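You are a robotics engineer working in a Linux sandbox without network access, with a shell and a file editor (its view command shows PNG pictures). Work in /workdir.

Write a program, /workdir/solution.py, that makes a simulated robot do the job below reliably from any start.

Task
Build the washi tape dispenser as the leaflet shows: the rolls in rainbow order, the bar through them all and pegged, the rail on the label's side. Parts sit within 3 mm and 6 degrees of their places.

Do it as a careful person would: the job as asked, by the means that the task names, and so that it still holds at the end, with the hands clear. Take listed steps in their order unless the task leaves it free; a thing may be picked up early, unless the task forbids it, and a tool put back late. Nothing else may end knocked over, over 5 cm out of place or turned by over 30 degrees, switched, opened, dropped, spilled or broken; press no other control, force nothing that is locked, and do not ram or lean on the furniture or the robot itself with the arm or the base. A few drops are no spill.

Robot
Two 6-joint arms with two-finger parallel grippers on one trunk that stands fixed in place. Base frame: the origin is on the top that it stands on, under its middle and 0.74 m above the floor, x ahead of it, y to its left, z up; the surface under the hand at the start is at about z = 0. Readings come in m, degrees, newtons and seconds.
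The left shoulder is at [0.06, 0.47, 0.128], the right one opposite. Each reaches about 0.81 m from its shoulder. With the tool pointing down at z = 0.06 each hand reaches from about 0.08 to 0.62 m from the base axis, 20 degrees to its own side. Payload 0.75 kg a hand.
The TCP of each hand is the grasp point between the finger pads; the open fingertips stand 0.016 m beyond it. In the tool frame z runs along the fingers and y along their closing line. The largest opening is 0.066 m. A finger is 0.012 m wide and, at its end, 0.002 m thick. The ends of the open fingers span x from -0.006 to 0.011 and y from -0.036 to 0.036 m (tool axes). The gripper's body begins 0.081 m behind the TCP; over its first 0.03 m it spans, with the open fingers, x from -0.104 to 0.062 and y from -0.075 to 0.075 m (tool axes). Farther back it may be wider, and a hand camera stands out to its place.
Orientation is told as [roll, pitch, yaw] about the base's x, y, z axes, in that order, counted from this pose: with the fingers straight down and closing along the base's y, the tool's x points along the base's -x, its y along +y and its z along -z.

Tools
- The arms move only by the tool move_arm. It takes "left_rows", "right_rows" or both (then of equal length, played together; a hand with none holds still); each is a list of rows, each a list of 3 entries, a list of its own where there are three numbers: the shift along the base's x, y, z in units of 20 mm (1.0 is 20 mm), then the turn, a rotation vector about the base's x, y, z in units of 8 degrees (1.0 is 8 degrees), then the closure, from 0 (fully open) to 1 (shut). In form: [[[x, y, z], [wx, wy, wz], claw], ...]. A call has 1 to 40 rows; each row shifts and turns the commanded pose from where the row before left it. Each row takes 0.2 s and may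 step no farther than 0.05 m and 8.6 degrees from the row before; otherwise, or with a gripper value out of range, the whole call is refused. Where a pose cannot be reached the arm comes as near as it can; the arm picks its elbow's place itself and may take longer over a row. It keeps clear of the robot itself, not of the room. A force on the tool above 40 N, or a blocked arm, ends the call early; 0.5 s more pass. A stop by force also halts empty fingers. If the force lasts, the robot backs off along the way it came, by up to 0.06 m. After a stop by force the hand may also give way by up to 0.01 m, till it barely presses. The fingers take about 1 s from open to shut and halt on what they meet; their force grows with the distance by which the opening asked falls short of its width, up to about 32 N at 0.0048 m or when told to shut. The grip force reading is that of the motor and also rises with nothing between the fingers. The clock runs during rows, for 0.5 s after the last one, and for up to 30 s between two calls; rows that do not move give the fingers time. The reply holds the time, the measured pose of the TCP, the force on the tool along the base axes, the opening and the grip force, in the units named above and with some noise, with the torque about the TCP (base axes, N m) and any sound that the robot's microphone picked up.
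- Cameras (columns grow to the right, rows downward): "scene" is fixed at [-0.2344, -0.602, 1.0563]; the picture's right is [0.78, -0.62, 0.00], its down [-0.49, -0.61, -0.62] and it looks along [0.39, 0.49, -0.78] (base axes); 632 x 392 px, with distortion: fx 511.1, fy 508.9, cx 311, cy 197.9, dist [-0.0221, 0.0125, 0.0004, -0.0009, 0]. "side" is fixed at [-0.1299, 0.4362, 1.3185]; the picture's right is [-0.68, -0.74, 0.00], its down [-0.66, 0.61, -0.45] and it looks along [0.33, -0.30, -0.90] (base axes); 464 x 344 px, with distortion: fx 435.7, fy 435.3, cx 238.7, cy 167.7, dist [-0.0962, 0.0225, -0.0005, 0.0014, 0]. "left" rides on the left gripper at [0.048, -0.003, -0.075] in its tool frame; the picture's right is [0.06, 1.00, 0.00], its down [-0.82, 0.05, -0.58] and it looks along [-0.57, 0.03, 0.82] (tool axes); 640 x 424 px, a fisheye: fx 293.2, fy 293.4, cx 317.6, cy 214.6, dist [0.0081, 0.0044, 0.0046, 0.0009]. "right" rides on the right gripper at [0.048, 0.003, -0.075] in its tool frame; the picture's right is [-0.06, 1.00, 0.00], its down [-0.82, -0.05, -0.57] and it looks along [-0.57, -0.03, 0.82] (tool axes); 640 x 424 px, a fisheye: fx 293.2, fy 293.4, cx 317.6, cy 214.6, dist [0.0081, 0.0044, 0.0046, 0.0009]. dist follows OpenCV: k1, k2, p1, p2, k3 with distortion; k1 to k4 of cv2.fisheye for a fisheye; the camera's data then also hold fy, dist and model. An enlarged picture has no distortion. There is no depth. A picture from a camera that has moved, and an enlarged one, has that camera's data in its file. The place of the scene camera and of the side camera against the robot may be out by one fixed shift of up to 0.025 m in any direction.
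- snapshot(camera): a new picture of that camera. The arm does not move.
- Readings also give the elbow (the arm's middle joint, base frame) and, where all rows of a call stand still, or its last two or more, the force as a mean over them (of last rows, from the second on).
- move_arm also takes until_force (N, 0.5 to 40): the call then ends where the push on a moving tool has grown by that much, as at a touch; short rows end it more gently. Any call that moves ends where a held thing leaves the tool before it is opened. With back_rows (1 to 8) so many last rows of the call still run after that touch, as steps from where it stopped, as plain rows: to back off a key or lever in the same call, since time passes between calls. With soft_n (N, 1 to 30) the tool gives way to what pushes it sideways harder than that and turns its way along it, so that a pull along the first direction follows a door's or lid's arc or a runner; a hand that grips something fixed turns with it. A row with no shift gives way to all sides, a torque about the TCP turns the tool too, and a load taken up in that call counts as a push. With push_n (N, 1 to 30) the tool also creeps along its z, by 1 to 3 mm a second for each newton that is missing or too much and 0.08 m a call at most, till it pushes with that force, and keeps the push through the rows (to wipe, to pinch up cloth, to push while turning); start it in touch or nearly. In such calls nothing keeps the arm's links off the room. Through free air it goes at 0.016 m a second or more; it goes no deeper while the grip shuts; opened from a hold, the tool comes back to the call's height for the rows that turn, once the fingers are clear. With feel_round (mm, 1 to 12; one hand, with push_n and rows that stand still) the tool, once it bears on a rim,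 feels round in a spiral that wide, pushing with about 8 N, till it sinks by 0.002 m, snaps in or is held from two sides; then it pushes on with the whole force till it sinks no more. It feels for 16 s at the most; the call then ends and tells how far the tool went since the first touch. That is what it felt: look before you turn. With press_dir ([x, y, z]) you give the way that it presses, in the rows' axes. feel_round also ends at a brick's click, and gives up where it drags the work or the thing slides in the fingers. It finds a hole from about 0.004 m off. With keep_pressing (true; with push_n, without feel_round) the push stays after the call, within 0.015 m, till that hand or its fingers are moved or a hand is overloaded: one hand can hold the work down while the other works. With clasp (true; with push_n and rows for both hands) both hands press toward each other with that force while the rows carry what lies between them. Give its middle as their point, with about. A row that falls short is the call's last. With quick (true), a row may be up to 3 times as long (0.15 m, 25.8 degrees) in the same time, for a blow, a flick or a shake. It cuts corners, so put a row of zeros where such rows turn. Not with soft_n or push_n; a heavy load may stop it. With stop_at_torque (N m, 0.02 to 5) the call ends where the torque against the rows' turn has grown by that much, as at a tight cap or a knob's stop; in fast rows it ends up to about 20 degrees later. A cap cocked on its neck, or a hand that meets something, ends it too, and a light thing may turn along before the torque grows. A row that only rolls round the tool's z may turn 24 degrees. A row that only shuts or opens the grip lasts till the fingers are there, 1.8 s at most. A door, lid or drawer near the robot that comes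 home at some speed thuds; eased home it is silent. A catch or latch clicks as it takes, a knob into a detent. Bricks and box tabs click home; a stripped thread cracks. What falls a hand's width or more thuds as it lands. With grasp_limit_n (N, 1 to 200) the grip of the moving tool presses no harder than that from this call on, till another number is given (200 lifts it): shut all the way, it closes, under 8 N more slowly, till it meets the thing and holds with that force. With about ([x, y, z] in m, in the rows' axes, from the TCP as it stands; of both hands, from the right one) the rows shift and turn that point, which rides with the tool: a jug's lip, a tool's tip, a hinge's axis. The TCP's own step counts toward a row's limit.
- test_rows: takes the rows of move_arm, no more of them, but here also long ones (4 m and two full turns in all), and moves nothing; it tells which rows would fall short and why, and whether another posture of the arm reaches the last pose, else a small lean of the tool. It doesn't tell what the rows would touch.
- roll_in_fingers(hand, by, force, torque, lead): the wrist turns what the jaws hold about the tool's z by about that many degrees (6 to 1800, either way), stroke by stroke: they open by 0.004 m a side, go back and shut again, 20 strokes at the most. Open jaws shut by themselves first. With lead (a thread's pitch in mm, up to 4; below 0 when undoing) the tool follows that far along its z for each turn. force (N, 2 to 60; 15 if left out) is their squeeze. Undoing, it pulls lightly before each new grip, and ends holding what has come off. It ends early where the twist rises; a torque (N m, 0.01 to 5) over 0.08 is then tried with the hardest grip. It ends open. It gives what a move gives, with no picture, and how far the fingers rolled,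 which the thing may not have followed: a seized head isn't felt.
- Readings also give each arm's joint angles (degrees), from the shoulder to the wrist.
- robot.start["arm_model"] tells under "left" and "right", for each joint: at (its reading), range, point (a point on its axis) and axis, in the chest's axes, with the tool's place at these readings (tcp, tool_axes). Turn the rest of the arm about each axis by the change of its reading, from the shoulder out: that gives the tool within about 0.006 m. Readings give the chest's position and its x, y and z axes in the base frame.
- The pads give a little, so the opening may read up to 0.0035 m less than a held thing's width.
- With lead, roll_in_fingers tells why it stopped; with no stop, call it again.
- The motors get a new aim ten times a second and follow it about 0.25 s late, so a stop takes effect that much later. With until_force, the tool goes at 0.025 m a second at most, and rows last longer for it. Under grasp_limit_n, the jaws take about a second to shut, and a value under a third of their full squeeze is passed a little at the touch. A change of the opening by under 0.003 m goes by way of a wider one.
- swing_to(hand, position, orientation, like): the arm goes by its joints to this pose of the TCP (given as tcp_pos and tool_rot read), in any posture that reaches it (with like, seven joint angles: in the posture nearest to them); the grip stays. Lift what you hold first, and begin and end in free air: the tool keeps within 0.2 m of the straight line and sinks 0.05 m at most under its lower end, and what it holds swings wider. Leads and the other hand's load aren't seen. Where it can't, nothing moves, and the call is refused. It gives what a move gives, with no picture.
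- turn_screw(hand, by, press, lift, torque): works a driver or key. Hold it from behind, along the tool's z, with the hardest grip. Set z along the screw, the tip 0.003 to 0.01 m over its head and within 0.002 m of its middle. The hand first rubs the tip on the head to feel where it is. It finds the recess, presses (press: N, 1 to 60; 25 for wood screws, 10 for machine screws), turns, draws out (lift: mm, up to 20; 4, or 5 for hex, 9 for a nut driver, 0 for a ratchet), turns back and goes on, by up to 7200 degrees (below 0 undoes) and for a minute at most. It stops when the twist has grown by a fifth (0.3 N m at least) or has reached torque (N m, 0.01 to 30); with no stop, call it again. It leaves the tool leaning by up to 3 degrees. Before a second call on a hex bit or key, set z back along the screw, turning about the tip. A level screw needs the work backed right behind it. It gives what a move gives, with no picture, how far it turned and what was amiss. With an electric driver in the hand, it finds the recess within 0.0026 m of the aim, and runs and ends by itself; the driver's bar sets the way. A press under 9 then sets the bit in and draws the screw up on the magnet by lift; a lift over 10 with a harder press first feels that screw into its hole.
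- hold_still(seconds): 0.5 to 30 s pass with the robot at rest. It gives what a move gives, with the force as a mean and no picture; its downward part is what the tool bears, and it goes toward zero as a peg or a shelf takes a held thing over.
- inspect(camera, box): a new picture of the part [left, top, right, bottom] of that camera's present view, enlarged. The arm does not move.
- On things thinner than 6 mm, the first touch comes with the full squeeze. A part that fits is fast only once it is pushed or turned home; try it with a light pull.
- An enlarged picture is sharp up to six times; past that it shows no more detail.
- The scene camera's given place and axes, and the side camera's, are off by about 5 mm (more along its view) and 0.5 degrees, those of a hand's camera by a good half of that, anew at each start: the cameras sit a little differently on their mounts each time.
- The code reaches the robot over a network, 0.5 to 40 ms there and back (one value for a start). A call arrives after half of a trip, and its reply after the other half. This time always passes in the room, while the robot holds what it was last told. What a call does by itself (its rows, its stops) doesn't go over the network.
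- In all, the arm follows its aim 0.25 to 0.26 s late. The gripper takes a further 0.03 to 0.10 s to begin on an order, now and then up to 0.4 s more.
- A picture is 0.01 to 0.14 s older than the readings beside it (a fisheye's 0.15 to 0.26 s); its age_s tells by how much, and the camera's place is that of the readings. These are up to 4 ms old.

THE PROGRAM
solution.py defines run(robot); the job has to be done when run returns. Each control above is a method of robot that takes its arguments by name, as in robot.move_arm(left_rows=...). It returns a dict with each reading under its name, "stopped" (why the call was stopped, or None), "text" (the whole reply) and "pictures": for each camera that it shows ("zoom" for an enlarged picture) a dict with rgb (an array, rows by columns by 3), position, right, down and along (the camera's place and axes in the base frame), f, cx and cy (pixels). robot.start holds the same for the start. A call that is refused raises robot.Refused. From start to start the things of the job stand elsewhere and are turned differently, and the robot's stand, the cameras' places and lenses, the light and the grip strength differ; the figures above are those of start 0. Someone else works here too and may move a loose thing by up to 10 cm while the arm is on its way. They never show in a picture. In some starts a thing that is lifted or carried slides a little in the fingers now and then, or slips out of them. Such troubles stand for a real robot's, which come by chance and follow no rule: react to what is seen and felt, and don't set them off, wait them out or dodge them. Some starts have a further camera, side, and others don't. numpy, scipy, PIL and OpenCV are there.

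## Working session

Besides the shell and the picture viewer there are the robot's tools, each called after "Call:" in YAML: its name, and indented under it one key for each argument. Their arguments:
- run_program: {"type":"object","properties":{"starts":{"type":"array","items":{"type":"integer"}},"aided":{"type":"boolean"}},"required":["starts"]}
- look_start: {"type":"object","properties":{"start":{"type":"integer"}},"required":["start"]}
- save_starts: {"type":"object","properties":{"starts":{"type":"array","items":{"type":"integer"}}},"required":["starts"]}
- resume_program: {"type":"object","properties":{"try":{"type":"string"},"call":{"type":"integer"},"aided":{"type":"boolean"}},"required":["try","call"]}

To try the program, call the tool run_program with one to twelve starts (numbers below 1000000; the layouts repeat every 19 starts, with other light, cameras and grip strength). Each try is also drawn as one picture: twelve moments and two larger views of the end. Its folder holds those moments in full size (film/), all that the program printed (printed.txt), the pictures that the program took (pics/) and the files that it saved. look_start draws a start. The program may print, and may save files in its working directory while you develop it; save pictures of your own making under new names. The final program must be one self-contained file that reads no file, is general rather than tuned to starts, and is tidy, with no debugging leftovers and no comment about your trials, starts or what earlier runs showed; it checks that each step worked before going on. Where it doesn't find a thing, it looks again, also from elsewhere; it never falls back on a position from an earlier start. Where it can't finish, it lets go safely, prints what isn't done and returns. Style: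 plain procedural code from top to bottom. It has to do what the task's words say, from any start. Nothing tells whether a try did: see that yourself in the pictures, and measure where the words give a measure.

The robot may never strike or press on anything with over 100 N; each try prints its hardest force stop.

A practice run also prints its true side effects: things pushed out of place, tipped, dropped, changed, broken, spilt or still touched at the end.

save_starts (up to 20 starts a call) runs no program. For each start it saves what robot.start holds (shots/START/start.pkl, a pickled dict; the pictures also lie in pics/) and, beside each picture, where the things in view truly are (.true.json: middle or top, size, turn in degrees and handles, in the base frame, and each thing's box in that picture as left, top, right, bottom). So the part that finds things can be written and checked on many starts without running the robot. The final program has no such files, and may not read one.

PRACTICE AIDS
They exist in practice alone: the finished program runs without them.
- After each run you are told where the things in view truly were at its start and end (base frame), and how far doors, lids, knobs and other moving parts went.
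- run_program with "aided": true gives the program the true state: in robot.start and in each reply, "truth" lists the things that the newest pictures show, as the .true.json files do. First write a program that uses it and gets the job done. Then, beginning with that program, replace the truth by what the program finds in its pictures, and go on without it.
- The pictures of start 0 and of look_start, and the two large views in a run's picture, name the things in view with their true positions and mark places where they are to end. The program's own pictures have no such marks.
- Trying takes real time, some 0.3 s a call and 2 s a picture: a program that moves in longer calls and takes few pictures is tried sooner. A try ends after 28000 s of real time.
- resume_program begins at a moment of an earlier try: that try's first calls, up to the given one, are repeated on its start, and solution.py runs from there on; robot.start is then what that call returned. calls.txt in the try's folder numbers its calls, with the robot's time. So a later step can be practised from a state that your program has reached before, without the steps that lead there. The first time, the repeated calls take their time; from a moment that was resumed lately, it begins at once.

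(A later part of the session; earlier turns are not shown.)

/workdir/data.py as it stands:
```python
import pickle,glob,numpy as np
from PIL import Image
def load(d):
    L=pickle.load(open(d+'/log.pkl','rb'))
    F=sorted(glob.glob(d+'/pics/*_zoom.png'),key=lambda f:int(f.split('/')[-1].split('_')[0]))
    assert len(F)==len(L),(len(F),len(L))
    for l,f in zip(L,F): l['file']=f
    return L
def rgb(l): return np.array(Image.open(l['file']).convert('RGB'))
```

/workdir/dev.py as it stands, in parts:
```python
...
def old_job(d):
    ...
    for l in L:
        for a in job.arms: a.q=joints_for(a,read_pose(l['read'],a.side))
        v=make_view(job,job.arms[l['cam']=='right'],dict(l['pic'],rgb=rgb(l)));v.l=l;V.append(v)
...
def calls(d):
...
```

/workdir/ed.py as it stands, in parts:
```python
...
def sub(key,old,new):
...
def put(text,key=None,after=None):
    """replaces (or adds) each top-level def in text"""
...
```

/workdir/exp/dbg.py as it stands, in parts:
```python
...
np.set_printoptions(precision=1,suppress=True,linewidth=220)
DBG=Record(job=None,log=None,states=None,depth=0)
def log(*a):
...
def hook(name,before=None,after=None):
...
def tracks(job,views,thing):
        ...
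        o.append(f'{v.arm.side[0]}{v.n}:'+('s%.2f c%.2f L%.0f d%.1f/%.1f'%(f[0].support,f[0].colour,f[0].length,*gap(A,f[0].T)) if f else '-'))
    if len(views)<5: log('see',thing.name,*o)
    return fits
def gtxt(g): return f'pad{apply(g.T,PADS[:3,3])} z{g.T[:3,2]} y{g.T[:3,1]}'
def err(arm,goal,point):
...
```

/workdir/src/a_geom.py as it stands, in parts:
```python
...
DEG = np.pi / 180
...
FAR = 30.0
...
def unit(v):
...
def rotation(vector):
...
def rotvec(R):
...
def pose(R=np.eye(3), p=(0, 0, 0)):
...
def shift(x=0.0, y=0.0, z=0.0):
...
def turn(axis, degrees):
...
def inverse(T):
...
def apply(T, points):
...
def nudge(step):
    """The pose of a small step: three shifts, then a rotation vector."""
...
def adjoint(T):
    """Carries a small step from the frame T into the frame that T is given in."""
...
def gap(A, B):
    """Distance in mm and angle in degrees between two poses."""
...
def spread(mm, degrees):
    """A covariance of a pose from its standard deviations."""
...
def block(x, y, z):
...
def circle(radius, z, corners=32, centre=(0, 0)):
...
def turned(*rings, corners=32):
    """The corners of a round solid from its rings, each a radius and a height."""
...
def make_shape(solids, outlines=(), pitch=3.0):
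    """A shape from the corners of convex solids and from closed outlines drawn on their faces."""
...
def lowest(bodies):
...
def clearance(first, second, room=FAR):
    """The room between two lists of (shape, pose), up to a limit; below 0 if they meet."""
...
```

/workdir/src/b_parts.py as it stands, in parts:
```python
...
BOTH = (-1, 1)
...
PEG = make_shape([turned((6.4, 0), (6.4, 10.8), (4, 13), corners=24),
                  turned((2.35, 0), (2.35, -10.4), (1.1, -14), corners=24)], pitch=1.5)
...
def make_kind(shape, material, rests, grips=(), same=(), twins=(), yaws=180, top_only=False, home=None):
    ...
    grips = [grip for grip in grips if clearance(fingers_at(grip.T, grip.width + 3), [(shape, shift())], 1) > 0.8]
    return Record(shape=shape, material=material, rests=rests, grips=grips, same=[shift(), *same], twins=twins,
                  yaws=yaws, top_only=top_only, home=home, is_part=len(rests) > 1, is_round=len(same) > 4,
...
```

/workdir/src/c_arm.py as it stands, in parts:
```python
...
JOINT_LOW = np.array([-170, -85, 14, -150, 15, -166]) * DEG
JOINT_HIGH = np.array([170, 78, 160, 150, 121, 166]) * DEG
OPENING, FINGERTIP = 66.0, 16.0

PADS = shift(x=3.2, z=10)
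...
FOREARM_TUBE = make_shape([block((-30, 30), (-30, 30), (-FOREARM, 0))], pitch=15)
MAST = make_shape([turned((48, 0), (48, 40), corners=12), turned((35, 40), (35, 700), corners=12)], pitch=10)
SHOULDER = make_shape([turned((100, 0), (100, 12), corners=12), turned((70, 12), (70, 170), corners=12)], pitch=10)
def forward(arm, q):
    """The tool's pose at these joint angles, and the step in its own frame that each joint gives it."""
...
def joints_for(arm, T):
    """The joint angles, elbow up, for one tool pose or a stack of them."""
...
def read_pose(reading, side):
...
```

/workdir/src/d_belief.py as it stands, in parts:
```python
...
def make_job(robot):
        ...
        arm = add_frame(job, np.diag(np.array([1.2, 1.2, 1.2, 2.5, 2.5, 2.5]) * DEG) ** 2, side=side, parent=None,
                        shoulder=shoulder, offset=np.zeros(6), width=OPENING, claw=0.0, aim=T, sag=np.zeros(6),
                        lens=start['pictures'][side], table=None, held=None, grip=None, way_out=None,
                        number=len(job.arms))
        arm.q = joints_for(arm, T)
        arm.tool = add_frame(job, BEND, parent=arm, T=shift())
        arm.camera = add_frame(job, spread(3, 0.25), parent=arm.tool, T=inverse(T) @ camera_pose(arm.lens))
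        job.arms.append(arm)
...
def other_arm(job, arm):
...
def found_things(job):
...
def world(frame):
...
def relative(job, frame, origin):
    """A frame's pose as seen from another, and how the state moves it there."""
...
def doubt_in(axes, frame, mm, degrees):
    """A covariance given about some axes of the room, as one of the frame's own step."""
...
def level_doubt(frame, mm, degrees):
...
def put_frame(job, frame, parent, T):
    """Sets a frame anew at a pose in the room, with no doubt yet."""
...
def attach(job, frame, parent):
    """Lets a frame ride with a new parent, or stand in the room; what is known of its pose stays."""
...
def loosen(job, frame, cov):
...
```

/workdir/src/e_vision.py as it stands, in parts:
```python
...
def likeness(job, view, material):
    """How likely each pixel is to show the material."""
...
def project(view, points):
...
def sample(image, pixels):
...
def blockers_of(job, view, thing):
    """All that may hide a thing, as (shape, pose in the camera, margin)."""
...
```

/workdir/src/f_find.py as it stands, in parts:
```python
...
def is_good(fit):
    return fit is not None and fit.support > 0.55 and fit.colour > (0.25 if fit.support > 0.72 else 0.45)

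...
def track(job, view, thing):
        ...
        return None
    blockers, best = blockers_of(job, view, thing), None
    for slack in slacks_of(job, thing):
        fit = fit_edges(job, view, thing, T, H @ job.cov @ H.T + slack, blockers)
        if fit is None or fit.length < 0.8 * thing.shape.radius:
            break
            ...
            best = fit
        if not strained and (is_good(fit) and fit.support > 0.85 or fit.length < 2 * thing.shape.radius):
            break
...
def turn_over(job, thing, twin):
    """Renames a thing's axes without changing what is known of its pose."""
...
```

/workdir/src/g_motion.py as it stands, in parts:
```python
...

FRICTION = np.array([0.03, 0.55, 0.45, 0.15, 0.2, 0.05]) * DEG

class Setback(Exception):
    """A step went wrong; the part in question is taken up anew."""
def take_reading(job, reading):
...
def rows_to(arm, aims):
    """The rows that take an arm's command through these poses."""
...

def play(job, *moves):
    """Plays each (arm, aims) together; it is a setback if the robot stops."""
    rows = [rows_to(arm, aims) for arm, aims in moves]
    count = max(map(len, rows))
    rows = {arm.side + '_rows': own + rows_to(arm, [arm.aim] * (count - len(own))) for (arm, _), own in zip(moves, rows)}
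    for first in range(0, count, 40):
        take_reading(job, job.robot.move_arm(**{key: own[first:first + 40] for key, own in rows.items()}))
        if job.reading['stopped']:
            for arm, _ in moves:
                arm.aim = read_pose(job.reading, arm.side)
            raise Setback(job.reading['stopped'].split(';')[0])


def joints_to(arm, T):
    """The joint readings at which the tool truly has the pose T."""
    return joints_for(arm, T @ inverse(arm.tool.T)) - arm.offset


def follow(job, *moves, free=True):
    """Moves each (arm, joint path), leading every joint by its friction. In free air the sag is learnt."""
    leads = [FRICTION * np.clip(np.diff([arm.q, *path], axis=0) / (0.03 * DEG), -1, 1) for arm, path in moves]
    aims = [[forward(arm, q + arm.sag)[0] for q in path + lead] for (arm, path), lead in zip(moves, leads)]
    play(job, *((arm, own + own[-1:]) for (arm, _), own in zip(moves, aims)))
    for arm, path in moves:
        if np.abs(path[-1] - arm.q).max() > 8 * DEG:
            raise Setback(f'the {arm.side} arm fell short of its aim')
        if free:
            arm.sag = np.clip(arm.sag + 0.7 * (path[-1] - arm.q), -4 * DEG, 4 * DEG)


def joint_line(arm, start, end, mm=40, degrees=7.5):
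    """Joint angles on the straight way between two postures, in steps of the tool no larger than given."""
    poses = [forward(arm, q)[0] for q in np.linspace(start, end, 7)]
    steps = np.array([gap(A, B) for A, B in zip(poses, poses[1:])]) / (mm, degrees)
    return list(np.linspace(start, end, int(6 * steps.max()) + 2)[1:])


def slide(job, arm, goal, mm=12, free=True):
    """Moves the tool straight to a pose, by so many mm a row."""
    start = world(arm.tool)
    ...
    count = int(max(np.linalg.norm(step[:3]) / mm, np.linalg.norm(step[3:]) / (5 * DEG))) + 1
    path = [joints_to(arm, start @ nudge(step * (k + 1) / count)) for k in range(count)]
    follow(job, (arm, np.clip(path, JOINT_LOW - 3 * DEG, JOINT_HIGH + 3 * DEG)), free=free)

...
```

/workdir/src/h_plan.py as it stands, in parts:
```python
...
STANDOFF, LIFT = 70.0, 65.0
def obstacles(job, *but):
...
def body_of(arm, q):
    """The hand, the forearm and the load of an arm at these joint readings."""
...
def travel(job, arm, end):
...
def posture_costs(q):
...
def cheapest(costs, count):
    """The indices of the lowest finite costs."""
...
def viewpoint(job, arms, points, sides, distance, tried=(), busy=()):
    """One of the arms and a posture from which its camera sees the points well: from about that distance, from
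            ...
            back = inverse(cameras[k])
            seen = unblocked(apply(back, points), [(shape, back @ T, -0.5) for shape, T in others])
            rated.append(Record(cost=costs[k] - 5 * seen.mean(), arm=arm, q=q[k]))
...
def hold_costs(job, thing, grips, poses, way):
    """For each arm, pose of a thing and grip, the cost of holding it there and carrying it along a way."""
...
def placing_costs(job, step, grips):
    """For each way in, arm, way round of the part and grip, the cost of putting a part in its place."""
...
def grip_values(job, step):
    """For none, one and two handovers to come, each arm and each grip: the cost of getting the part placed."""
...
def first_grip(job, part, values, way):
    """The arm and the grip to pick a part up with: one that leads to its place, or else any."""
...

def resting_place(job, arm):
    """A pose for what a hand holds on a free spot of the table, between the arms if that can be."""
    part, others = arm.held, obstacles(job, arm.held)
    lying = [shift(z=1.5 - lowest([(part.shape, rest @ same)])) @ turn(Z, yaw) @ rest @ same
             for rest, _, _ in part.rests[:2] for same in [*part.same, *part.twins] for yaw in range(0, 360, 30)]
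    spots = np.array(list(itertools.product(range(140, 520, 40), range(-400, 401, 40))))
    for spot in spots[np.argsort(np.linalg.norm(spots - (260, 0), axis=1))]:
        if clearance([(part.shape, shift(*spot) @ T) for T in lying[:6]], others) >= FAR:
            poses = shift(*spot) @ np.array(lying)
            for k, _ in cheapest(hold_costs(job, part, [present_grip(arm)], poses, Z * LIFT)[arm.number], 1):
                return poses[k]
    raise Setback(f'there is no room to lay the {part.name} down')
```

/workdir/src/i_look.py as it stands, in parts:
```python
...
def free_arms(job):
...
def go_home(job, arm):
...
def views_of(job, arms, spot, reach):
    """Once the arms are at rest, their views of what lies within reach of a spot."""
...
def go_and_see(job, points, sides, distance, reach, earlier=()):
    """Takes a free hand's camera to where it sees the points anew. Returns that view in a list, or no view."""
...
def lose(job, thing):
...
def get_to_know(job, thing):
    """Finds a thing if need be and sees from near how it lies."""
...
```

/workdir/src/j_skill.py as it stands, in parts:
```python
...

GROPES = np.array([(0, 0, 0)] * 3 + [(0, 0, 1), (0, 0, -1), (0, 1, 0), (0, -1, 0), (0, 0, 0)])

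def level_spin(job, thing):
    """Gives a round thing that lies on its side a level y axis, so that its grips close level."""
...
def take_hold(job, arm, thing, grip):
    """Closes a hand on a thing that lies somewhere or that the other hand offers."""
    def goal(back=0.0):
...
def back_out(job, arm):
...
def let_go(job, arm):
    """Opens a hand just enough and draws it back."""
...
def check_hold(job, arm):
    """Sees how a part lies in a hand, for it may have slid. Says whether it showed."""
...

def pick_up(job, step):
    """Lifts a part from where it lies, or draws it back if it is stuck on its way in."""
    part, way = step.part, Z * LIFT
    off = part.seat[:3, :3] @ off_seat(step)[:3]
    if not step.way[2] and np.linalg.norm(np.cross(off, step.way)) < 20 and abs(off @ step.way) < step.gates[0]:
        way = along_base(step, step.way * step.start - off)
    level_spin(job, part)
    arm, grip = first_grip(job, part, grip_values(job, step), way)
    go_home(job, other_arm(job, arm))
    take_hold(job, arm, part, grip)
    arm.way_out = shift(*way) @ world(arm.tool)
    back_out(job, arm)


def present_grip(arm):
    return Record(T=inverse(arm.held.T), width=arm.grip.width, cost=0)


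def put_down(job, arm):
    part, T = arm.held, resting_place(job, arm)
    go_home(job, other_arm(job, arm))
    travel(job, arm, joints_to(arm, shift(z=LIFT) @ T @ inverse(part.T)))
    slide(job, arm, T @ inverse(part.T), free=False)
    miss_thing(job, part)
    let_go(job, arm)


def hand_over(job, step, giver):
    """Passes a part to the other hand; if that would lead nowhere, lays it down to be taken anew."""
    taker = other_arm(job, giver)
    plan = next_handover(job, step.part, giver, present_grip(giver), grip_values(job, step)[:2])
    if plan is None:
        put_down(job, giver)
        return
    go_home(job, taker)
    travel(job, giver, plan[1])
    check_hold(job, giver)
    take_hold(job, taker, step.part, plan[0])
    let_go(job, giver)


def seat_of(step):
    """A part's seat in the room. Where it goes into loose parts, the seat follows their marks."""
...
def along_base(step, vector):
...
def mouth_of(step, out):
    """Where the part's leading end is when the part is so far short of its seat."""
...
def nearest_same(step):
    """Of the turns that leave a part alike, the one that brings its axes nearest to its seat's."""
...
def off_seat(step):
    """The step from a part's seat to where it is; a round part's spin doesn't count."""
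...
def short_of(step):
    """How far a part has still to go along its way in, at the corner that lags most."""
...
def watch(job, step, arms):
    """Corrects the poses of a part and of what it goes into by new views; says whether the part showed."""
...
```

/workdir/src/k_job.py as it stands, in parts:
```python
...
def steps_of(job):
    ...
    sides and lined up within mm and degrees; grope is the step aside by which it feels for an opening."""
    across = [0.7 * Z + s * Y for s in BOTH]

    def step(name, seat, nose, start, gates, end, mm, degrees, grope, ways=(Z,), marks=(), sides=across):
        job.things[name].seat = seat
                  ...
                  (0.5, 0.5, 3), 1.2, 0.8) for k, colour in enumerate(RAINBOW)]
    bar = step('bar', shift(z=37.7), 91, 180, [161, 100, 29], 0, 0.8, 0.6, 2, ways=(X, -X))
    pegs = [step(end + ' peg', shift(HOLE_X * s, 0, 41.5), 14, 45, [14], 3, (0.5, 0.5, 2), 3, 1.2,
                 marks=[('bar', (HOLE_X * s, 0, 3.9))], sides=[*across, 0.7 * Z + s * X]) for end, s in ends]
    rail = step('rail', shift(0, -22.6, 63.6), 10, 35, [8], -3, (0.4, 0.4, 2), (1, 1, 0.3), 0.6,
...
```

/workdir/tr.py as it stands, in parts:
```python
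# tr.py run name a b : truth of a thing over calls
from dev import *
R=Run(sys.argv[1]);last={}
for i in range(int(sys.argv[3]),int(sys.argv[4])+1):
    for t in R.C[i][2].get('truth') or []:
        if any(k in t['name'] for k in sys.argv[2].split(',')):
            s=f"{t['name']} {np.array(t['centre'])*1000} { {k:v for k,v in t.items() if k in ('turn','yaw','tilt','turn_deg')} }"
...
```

```bash
cd /workdir && cp -r src src_016
cat > e1.py <<'E'
from ed import *
sub('g_',"FRICTION = np.array([0.03, 0.55, 0.45, 0.15, 0.2, 0.05]) * DEG","FRICTION = np.array([0.15, 0.68, 0.42, 0.14, 0.2, 0.17]) * DEG\nJOINTS = np.arange(6)")
put('''
def command_for(arm, q, lead=0):
    """The pose to command for the soft joints to bear the arm's weight at these angles, each led on by so much."""
    T, J = forward(arm, q)
    levers = (adjoint(pose(T[:3, :3]) @ shift(z=120)) @ J)[2] + (0, 117, 0, 0, 0, 0)
    return forward(arm, np.clip(q + lead + DROOP * levers, JOINT_LOW - 3 * DEG, JOINT_HIGH + 3 * DEG))[0]
''',after='joints_for')
sub('c_',"OPENING, FINGERTIP = 66.0, 16.0","DROOP = np.array([0, 0.003, 0.00136, 0.0065, 0.00245, 0]) * DEG\nOPENING, FINGERTIP = 66.0, 16.0")
sub('c_',"MAST = make_shape([turned((48, 0), (48, 40), corners=12), turned((35, 40), (35, 700), corners=12)], pitch=10)",
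"MAST = make_shape([turned((r, low), (r, high), corners=12)\n                   for r, low, high in ((48, 0, 40), (35, 40, 480), (110, 480, 750))], pitch=10)")
sub('d_',"""shoulder=shoulder, offset=np.zeros(6), width=OPENING, claw=0.0, aim=T, sag=np.zeros(6),""","""shoulder=shoulder, offset=np.zeros(6), width=OPENING, claw=0.0, drag=np.zeros((2, 6)),""")
sub('d_',"        arm.q = joints_for(arm, T)\n","        arm.q = joints_for(arm, T)\n        arm.aim = command_for(arm, arm.q)\n")
put('''
def play(job, *moves):
    """Plays each (arm, aims) together; it is a setback if the robot stops or can't reach."""
    rows = [rows_to(arm, aims) for arm, aims in moves]
    count = max(map(len, rows))
    rows = {arm.side + '_rows': own + rows_to(arm, [arm.aim] * (count - len(own)))
            for (arm, _), own in zip(moves, rows)}
    for first in range(0, count, 40):
        take_reading(job, job.robot.move_arm(**{key: own[first:first + 40] for key, own in rows.items()}))
        stopped = job.reading['stopped']
        if stopped or 'out of reach' in job.reading['text']:
            for arm, _ in moves:
                reset = 'now the measured one' in job.reading['text']
                arm.aim = read_pose(job.reading, arm.side) if reset else command_for(arm, arm.q)
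            raise Setback(stopped.split(';')[0] if stopped else 'a pose was out of reach')


def leads_for(arm, signs):
    """How far each joint's command must run ahead for it to turn one way or the other against its friction."""
    return FRICTION * signs + (arm.drag[0] * (1 - signs) + arm.drag[1] * (1 + signs)) / 2


def learn_drag(arm, signs, wanted):
    """Corrects the leads of the joints that were turned by how far they ended from their aim."""
    arm.drag = np.clip(arm.drag + 0.35 * np.array([signs < -0.9, signs > 0.9]) * (wanted - arm.q), -DEG, DEG)


def follow(job, *moves, free=True):
    """Moves each (arm, joint path), leading every joint by its friction, which is learnt in free air."""
    signs = [np.clip(np.diff([arm.q, *path], axis=0) / (0.03 * DEG), -1, 1) for arm, path in moves]
    aims = [[command_for(arm, q, lead) for q, lead in zip(path, leads_for(arm, own))]
            for (arm, path), own in zip(moves, signs)]
    play(job, *((arm, own + own[-1:]) for (arm, _), own in zip(moves, aims)))
    for (arm, path), own in zip(moves, signs):
        if np.abs(path[-1] - arm.q).max() > 8 * DEG and gap(forward(arm, arm.q)[0], arm.aim)[0] > 25:
            raise Setback(f'the {arm.side} arm fell short of its aim')
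        if free:
            learn_drag(arm, own[-1], path[-1])
''',after='joints_to')
sub('g_',"FRICTION = np.array([0.15, 0.68, 0.42, 0.14, 0.2, 0.17]) * DEG\nJOINTS = np.arange(6)","FRICTION = np.array([0.15, 0.68, 0.42, 0.14, 0.2, 0.17]) * DEG")
sub('g_',"""    path = [joints_to(arm, start @ nudge(step * (k + 1) / count)) for k in range(count)]
    follow(job, (arm, np.clip(path, JOINT_LOW - 3 * DEG, JOINT_HIGH + 3 * DEG)), free=free)""","""    follow(job, (arm, [joints_to(arm, start @ nudge(step * (k + 1) / count)) for k in range(count)]), free=free)""")
put('''
def settle(job, arm, goal, point, mm, degrees):
    """Brings the tool to a pose within these errors at a point of the room, about the room's axes.
    Joints stick and jump, so each try moves as few of them as will do. Says whether any try was needed."""
    lever, extra = apply(inverse(goal), point), np.zeros((2, 6))
    allowed = np.r_[np.ones(3) * mm, np.ones(3) * degrees * DEG]
    uses = np.array(list(itertools.product((0, 1), repeat=6)))
    for attempt in range(10):
        T = world(arm.tool)
        error = np.r_[point - apply(T, lever), rotvec(goal[:3, :3] @ T[:3, :3].T)] / allowed
        if np.abs(error).max() < 1 + 0.1 * attempt:
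            return attempt > 0
        J = adjoint(shift(*-apply(T, lever)) @ T) @ forward(arm, arm.q + arm.offset)[1] / allowed[:, None]
        steps = np.linalg.pinv(J * uses[:, None], 1e-6) @ error * uses
        step = steps[np.argmin(np.sum((error - steps @ J.T) ** 2, 1) + uses @ [0.25, 0.5, 0.6, 0.25, 0.3, 0.15]
                               + np.sum((steps / (3 * DEG)) ** 2, 1))]
        wanted, signs, ways = arm.q + step, np.sign(step), np.array([step < 0, step > 0])
        slack = leads_for(arm, 0 * signs) - (0, 0.25 * DEG, 0, 0, 0, 0)
        lead = leads_for(arm, signs) + np.sum(ways * extra, 0)
        play(job, (arm, [command_for(arm, arm.q, slack), command_for(arm, wanted, lead)]))
        learn_drag(arm, signs, wanted)
        extra += 0.45 * ways * (wanted - arm.q)
    return True
''')
# vision
sub('f_',"fit.colour > (0.25 if fit.support > 0.72 else 0.45)","fit.colour > 0.22 + 1.4 * max(0.72 - fit.support, 0)")
sub('f_',"if fit is None or fit.length < 0.8 * thing.shape.radius:","if fit is None or fit.length < 0.8 * size:")
sub('f_',"fit.support > 0.85 or fit.length < 2 * thing.shape.radius):","fit.support > 0.85 or fit.length < 1.5 * size):")
sub('f_',"    blockers, best = blockers_of(job, view, thing), None\n","    blockers, best = blockers_of(job, view, thing), None\n    size = thing.shape.radius if thing.parent is None else min(thing.shape.radius, 32)\n")
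E
python3 e1.py; grep -h "measured one" runs/*/printed.txt | head -2; ./py -c "
from dev import *
for d in sorted(glob.glob('runs/01[3456]*')):
    for c in calls(d):
        if c[2].get('stopped'): print(d,c[2]['stopped'],'||',c[2]['text'][:400])
ALL=pickle.load(open('v/jall.pkl','rb'))
for (d,side),A in list(ALL.items())[10:]:
    C0=pickle.load(open(f'runs/{d}/calls.pkl','rb'))[2];job=make_job(Record(start=C0));a=job.arms[side=='right'];T0=read_pose(C0,side)
    print(a.aim[:3,3]-T0[:3,3],A.x[:3],rotvec(inverse(turn(Y,180))@a.aim)/DEG)
"
```

```text
STOP stopped in row 1 (right hand): the force on the tool passed its limit at 40 N (the readings are from after the stop); the commanded pose is now the measured one
STOP stopped in row 2 (right hand): the force on the tool passed its limit at 40 N (the readings are from after the stop); the commanded pose is now the measured one
runs/015_start36 stopped in row 11 (right hand): the held thing left the tool; the commanded pose is now the measured one || clock: 206.3
left_tcp_pos: [0.2564, 0.467, 0.2401]
left_tool_rot: [-0.5, -1.1, -0.3]
left_contact_force: [0.9, -0.5, 0.1]
left_torque: [0.09, 0.1, 0.0]
left_gripper_width: 0.0659
left_finger_force: 0.1
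left_joint angles: [0.3, -31.6, 0.0, 116.9, 0.5, 93.7, 0.0]
left_elbow: [-0.0472, 0.4709, 0.4149]
right_tcp_pos: [0.1862, -0.1608, 0.2695]
right_tool_rot: [-10.8, -12.4, 92.6]
right_contact_force: [
runs/016_start19 stopped in row 7 (right hand): the force on the tool passed its limit at 40 N (the readings are from after the stop); the commanded pose is now the measured one || clock: 1246.3
left_tcp_pos: [0.2585, 0.4752, 0.224]
left_tool_rot: [0.7, -1.5, 1.4]
left_contact_force: [0.4, 0.0, 0.5]
left_torque: [-0.09, 0.03, -0.01]
left_gripper_width: 0.0658
left_finger_force: 0.0
left_joint angles: [-0.8, -31.6, 0.0, 119.9, -0.7, 90.3, 0.6]
left_elbow: [-0.0459, 0.4691, 0.4149]
right_tcp_pos: [0.2537, -0.4479, 0.0207]
right_tool_rot: [2.4, -15.2, 90.5]
right_contact_force:
[-0.49  0.59  7.55] [0.63 0.78 6.75] [ 0.23 -0.18  0.2 ]
[-0.23 -0.31 10.07] [-0.64 -0.28  8.23] [-0.42 -0.46 -0.2 ]
[0.04 0.   5.99] [0.85 0.2  5.38] [-0.1  -0.16 -0.  ]
[0.23 0.09 4.75] [0.84 1.4  3.58] [-0.03 -0.26 -0.1 ]
[-0.54  0.77 12.07] [-1.02  0.74 10.27] [ 0.36 -0.3   0.3 ]
[-0.12 -0.05  5.04] [0.45 0.17 4.61] [ 0.02 -0.28 -0.  ]
[-0.59  0.71  7.46] [-0.93  0.94  6.55] [ 0.22 -0.18  0.2 ]
[-0.76 -0.96  8.7 ] [-0.9  -0.89  7.03] [-0.32 -0.42 -0.3 ]
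[-0.77  0.56  4.04] [-0.72  0.3   3.46] [-0.01 -0.18  0.  ]
[0.68 0.   5.98] [0.49 0.28 5.29] [-0.1  -0.26 -0.2 ]
[ 0.02 -0.01  8.12] [ 0.3  -0.65  8.68] [ 0.1  -0.51  0.1 ]
[-0.7  -0.95 10.91] [-1.38 -0.63  9.29] [-0.38 -0.38 -0.4 ]
```

```bash
cd /workdir && cat > e2.py <<'E'
from ed import *
sub('g_',"""                reset = 'now the measured one' in job.reading['text']
                arm.aim = read_pose(job.reading, arm.side) if reset else command_for(arm, arm.q)""","""                arm.aim = read_pose(job.reading, arm.side) if stopped else command_for(arm, arm.q)""")
sub('h_',"[(shape, back @ T, -0.5) for shape, T in others])","[(shape, back @ T, -0.5) for shape, T in [*others, *busy]])")
put('''
def resting_place(job, arm):
    """A pose for what a hand holds on a free spot of the table, between the arms if that can be."""
    part, others = arm.held, obstacles(job, arm.held)
    lying = np.array([shift(z=1.5 - lowest([(part.shape, rest @ same)])) @ turn(Z, yaw) @ rest @ same
                      for rest, _, _ in part.rests[:2] for same in part.same + part.twins for yaw in range(0, 360, 30)])
    spots = np.array(list(itertools.product(range(100, 560, 40), range(-560, 561, 40))))
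    for spot in spots[np.argsort(np.linalg.norm(spots - (260, 0), axis=1))]:
        if clearance([(PEG, shift(*spot))], others) >= FAR:
            poses = shift(*spot) @ lying
            for k, _ in cheapest(hold_costs(job, part, [present_grip(arm)], poses, Z * LIFT)[arm.number], 12):
                if clearance([(part.shape, poses[k])], others) >= FAR:
                    return poses[k]
    raise Setback(f'there is no room to lay the {part.name} down')


def find_label(job, base):
    """Turns the base's axes so that its brass label faces -y."""
    lead, views = 0, []
    for attempt, s in enumerate(3 * BOTH):
        label = block(range(-30, 31, 5), [41 * s], (11, 13, 15))
        side = s * world(base)[:3, 1] + 0.8 * Z
        for view in go_and_see(job, apply(world(base), label), [side], 190, 110, views):
            views.append(view)
            follow_base(job, [view], base)
            points = apply(relative(job, base, view.arm.camera)[0], label)
            if s * unit(relative(job, view.arm.camera, base)[0][:3, 3] - label.mean(0))[1] > 0.4:
                lead += s * (sample(likeness(job, view, 'brass'), project(view, points)[None]).mean() - 0.2)
        if attempt and abs(lead) > 0.08:
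            turn_over(job, base, turn(Z, 180 * (lead > 0)))
            return
    raise Setback('the label is not to be seen')
''')
put('''
def follow_base(job, views, base):
    """Follows the base and the parts on it through some views; it is lost if they mostly don't fit."""
    fits = tracks(job, views, base)
    if not any(map(is_good, fits)):
        loosen(job, base, level_doubt(base, (2, 2, 0), (0, 0, 1)))
    fits += [fit for thing in found_things(job) if thing.parent is base for fit in tracks(job, views, thing)]
    if sum(fit.length * (is_good(fit) - 0.35) for fit in fits) <= 0:
        lose(job, base)
''',after='lose')
sub('b_',"same=[shift(), *same], twins=twins,","same=[shift(), *same], twins=[*twins],")
put('''
def pick_up(job, step):
    """Lifts a part from where it lies; one that is already threaded is only taken hold of."""
    part, threaded = step.part, is_threaded(step)
    level_spin(job, part)
    if threaded:
        arm, grip = first_grip(job, part, np.zeros((1, 1, 1)), along_base(step, -step.way * short_of(step)))
    else:
        arm, grip = first_grip(job, part, grip_values(job, step), Z * LIFT)
    go_home(job, other_arm(job, arm))
    take_hold(job, arm, part, grip)
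    arm.way_out = None if threaded else shift(z=LIFT) @ world(arm.tool)
    back_out(job, arm)


def tool_for(step, out, aside=0 * X):
    """The tool pose that has the held part so many mm short of its seat, with its leading end set aside.
    A part that is far through its first opening is swung about that."""
    T = shift(*along_base(step, step.way * out)) @ seat_of(step) @ inverse(step.part.T)
    depth, pivot = step.gates[0] - out, mouth_of(step, step.gates[0])
    if depth < 40:
        return shift(*along_base(step, aside)) @ T
    return pose(rotation(along_base(step, np.cross(aside, step.way)) / depth), pivot) @ shift(*-pivot) @ T


def is_seated(step):
    off = off_seat(step)
    return step.part.found and np.linalg.norm(off[:3]) < 2.6 and np.linalg.norm(off[3:]) < 5.5 * DEG


def is_threaded(step):
    """Whether a part that goes in level is so far in that it would lie there by itself."""
    off = step.part.seat[:3, :3] @ off_seat(step)[:3]
    return not step.way[2] and np.linalg.norm(off[1:]) < 12 and abs(off[0]) < step.gates[0] - step.nose


def watch(job, step, arms):
    """Corrects the poses of a part and of what it goes into by new views; says whether the part showed."""
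    views = views_of(job, arms, mouth_of(step, step.gates[0] + 12), 80 + 15 * len(step.marks[1:]))
    follow_base(job, views, step.base)
    if arms[0].held:
        loosen(job, step.part, doubt_in(world(arms[0].tool) @ PADS, step.part, 0, (0, 2, 0)))
    return any(map(is_good, tracks(job, views, step.part)))


def post_watcher(job, step, arm):
    """Brings the idle hand to a new place from which its camera sees the part go in. Returns the arms that watch."""
    tools = [tool_for(step, out) for out in np.linspace(0, step.start, 5)] + [tool_for(step, 0) @ shift(z=-STANDOFF)]
    points = apply(tool_for(step, step.gates[0] + 5) @ step.part.T, step.part.shape.points)
    points = points[np.linalg.norm(points - mouth_of(step, step.gates[0]), axis=1) < 45]
    points = [points[::len(points) // 24 + 1], *(apply(world(thing), at) + circle(5, 4, 12) for thing, at in step.marks)]
    point = viewpoint(job, free_arms(job), np.vstack(points), [along_base(step, side) for side in step.sides], 150,
                      step.eyes[-2:], [body for T in tools for body in body_of(arm, joints_to(arm, T))[:4]])
    if point is None:
        return [arm]
    travel(job, point.arm, point.q)
    step.eyes.append(world(point.arm.camera)[:3, 3])
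    return [arm, point.arm]


def line_up(job, step, arms, out, aside):
    """Holds the part still and in line, so far short of its seat. If it doesn't show, looks from elsewhere."""
    for _ in range(2):
        if not watch(job, step, arms):
            arms[:] = post_watcher(job, step, arms[0])
            if not (check_hold(job, arms[0]) and watch(job, step, arms)):
                step.part.known = False
                raise Setback(f'the {step.part.name} does not show in the hand')
        mouth = mouth_of(step, max(out, step.gates[0]))
        if not settle(job, arms[0], tool_for(step, out, aside), mouth, step.mm, step.degrees):
            break


def across(step, a, b):
    """A vector across the way in, in the base's axes."""
    return np.roll((0, a, b), np.argmax(np.abs(step.way)))


def wiggle(job, step, arm, out, aside):
    """Keeps pushing and circles a little, so that a part that hangs on a bevel slips in."""
    rounds = [2.5 * np.sin(t) * across(step, np.cos(6 * t), np.sin(6 * t)) for t in np.linspace(0, np.pi, 19)]
    follow(job, (arm, [joints_to(arm, tool_for(step, out, aside + each)) for each in rounds]), free=False)


def gives_way(job, step, arms, out, aside):
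    """Pushes the part on, to so far short of its seat; says whether it went along."""
    slide(job, arms[0], tool_for(step, out, aside), 4, free=False)
    if short_of(step) > out + 5:
        wiggle(job, step, arms[0], out, aside)
    return watch(job, step, arms) and short_of(step) < out + 5.3


def pass_gate(job, step, arms, gate):
    """Guides the part's leading end through an opening, and home after the last one. Where it meets the rim,
    tries again, watched from elsewhere and then a little aside."""
    pushes = [out for out in [gate - 9] if out > step.end + 4] + [step.end] * (gate == step.gates[-1])
    for attempt, grope in enumerate(GROPES):
        aside = step.grope * across(step, *grope)
        slide(job, arms[0], tool_for(step, gate + 5, aside), 6)
        if attempt % 3 == 2:
            arms[:] = post_watcher(job, step, arms[0])
        line_up(job, step, arms, gate + 5, aside)
        if all(gives_way(job, step, arms, out, aside) for out in pushes):
            return
    raise Setback(f'the {step.part.name} does not go in')


def set_out(job, step, arm):
    """Carries a part to where its way in begins. Returns the arms that watch."""
    above = joints_to(arm, np.array([shift(z=z) @ tool_for(step, step.start) for z in (25, 12, 0)]))
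    travel(job, arm, above[np.argmin(np.minimum(posture_costs(above) + (0, 5, 10), (99, 98, 97)))])
    arms = post_watcher(job, step, arm)
    watch(job, step, arms)
    slide(job, arm, tool_for(step, step.start))
    arm.way_out = tool_for(step, step.start)
    settle(job, arm, arm.way_out, mouth_of(step, step.start), step.mm + 1, step.degrees + 1)
    return arms


def leave(job, step, arm, T):
    """Lets go of a part on the base, where it is to come to rest at the pose T."""
    put_frame(job, step.part, step.base, T)
    loosen(job, step.part, spread(1.5, np.degrees(1.2 / step.part.shape.radius)))
    let_go(job, arm)


def fit_in(job, step, arm):
    """Carries a part to its place, guides it in and lets go. A threaded part is never drawn back."""
    go_home(job, other_arm(job, arm))
    try:
        arms = post_watcher(job, step, arm) if is_threaded(step) else set_out(job, step, arm)
        for gate in step.gates:
            if short_of(step) > gate - 6:
                pass_gate(job, step, arms, gate)
        if is_threaded(step):
            settle(job, arm, tool_for(step, 0), world(arm.tool)[:3, 3], (0.7, 0.7, 2), 2)
    except Setback:
        if is_threaded(step):
            step.part.known = True
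            leave(job, step, arm, world(step.part))
        raise
    step.part.known = False
    leave(job, step, arm, seat_of(step))
    step.part.known = watch(job, step, arms) and (is_seated(step) or is_threaded(step))


def carry_on(job, step, arm):
    """Takes a held part one move nearer to its place: in, to the other hand or back onto the table."""
    part = step.part
    if not is_threaded(step):
        if not check_hold(job, arm) and not part.known:
            return put_down(job, arm)
        options = cheapest(placing_costs(job, step, [present_grip(arm)])[:, arm.number], 1)
        if not options:
            return hand_over(job, step, arm)
        step.way = step.ways[options[0][0]]
        turn_over(job, part, inverse(part.same[options[0][1]]))
    return fit_in(job, step, arm)


def mount(job, step):
    """Does one step of the leaflet, from whatever state its part is in."""
    part = step.part
    get_to_know(job, step.base)
    for _ in range(8):
        if len(free_arms(job)) == 2:
            get_to_know(job, part)
            turn_over(job, part, nearest_same(step))
            if is_seated(step):
                attach(job, part, step.base)
                return
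            pick_up(job, step)
        carry_on(job, step, next(arm for arm in job.arms if arm.held))
    raise Setback(f'no hand gets the {part.name} in')


def look_over(job, steps):
    """Sees from both sides where the parts of these steps are now."""
    base, views = job.things['base'], []
    get_to_know(job, base)
    for s in BOTH:
        points = apply(world(base), block((-79, 0, 79), (-22, 0, 22), [62]))
        views += go_and_see(job, points, [Z + 0.7 * s * world(base)[:3, 1]], 200, 120, views)
    follow_base(job, views, base)
    for step in steps:
        fits = tracks(job, views, step.part)
        step.part.known = (not fits or any(map(is_good, fits))) and is_seated(step)
''')
sub('j_',"GROPES = np.array([(0, 0, 0)] * 3 + [(0, 0, 1), (0, 0, -1), (0, 1, 0), (0, -1, 0), (0, 0, 0)])","GROPES = [(0, 0)] * 3 + [(0, 1), (0, -1), (0, 0), (1, 0), (-1, 0), (0, 0)]")
sub('k_',"across = [0.7 * Z + s * Y for s in BOTH]","flanks = [0.7 * Z + s * Y for s in BOTH]")
sub('k_',"sides=across):","sides=flanks):")
sub('k_',"sides=[*across, ","sides=[*flanks, ")
sub('k_',"[161, 100, 29], 0, 0.8, 0.6, 2, ways=(X, -X))","[161, 100, 29], 0, 0.6, 0.45, 2.5, ways=(X, -X),\n               sides=[0.2 * Z + s * Y for s in BOTH])")
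E
python3 e2.py && python3 - <<'E'
s=open('/workdir/exp/dbg.py').read()
s=s.replace("'sag',","'drag',").replace("    if len(views)<5: log(","    if len(views)<5 and not (DBG.quiet and thing.name!='base' and all(map(is_good,fits))): log(").replace("depth=0)","depth=0,quiet=0)")
s=s.replace("def gtxt","""_follow_base=follow_base
def follow_base(*a):
    DBG.quiet=1
    try: _follow_base(*a)
    finally: DBG.quiet=0
hook('wiggle',lambda j,s,*a:'%.1f'%short_of(s),lambda r,j,s,*a:'%.1f'%short_of(s))
def gtxt""")
open('/workdir/exp/dbg.py','w').write(s)
s=open('/workdir/sm.py').read().replace("        if t:","        if w[2]=='wiggle' and w[3]!='->': t='w'\n        if t:");open('/workdir/sm.py','w').write(s)
E
./build.sh exp/rec.py exp/dbg.py && ./py lint.py; cat t_plan.py
```

```text
unused {'wrap', 'FINGERTIP'} long 
from dev import *
def sur(n):
    import os
    d=f'runs/013_start{n}';job,V=survey_job(d)
    if os.path.exists(d+'/st.pkl'): unsnap(job,pickle.load(open(d+'/st.pkl','rb')))
    else:
        for v in V[16:20:2]: take_reading(job,v.reading);seat_camera(job,v)
        S=V[:16];find_leaflet(job,S);review(job,S);find_leaflet(job,S)
        b=job.things['base'];T=world(b)
        if abs(wrap(np.arctan2(T[1,0],T[0,0])-truth_of(job.truth.values(),b)[0]['yaw']*DEG))>1: turn_over(job,b,turn(Z,180))
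        pickle.dump(snap(job),open(d+'/st.pkl','wb'))
        for th in job.things.values():
            t,e=truth_of(job.truth.values(),th)
            if not th.found or t is None or np.abs(e).max()>15: print('  BAD',th.name,th.found,e)
        print('  leaflet',job.fixtures['leaflet'][1][:2,3],[t['centre'] for t in job.truth.values() if t['name']=='leaflet'])
    return job
if __name__=='__main__':
  for n in sys.argv[1:]:
    print(n);job=sur(n)
    t0=time.time();S=steps_of(job);b=job.things['base']
    if not suits(job,S,b.T):
        a,g,P=base_shift(job,S);print('  shift',a.side,s6(step_of(inverse(P[0])@P[-1])),round(time.time()-t0));b.T=P[-1]
    for st in S:
        t0=time.time();p=st.part;level_spin(job,p);v=grip_values(job,st);o=p.name.replace('first ','1').replace('second ','2')[:4]+':'
        try:
            a,g=first_grip(job,p,v,Z*LIFT)
            for k in range(3):
                o+=a.side[0].upper()+('%.0f'%(np.arccos(-(world(p)@g.T)[2,2])/DEG) if k==0 else '')
                c=placing_costs(job,st,[g])[:,a.number].min()
                if np.isfinite(c): o+='(%.1f)'%c+'!'*bool(p.name=='bar' and g.cost>0);break
                g,q=next_handover(job,p,a,g,v[:2]);a=other_arm(job,a)
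        except Setback as e: o+='NONE'+str(v.min(2)[0])
        print(o+'/%.0fs'%(time.time()-t0),end=' ');put_frame(job,p,job.things['base'],seat_of(st))
    print()
```

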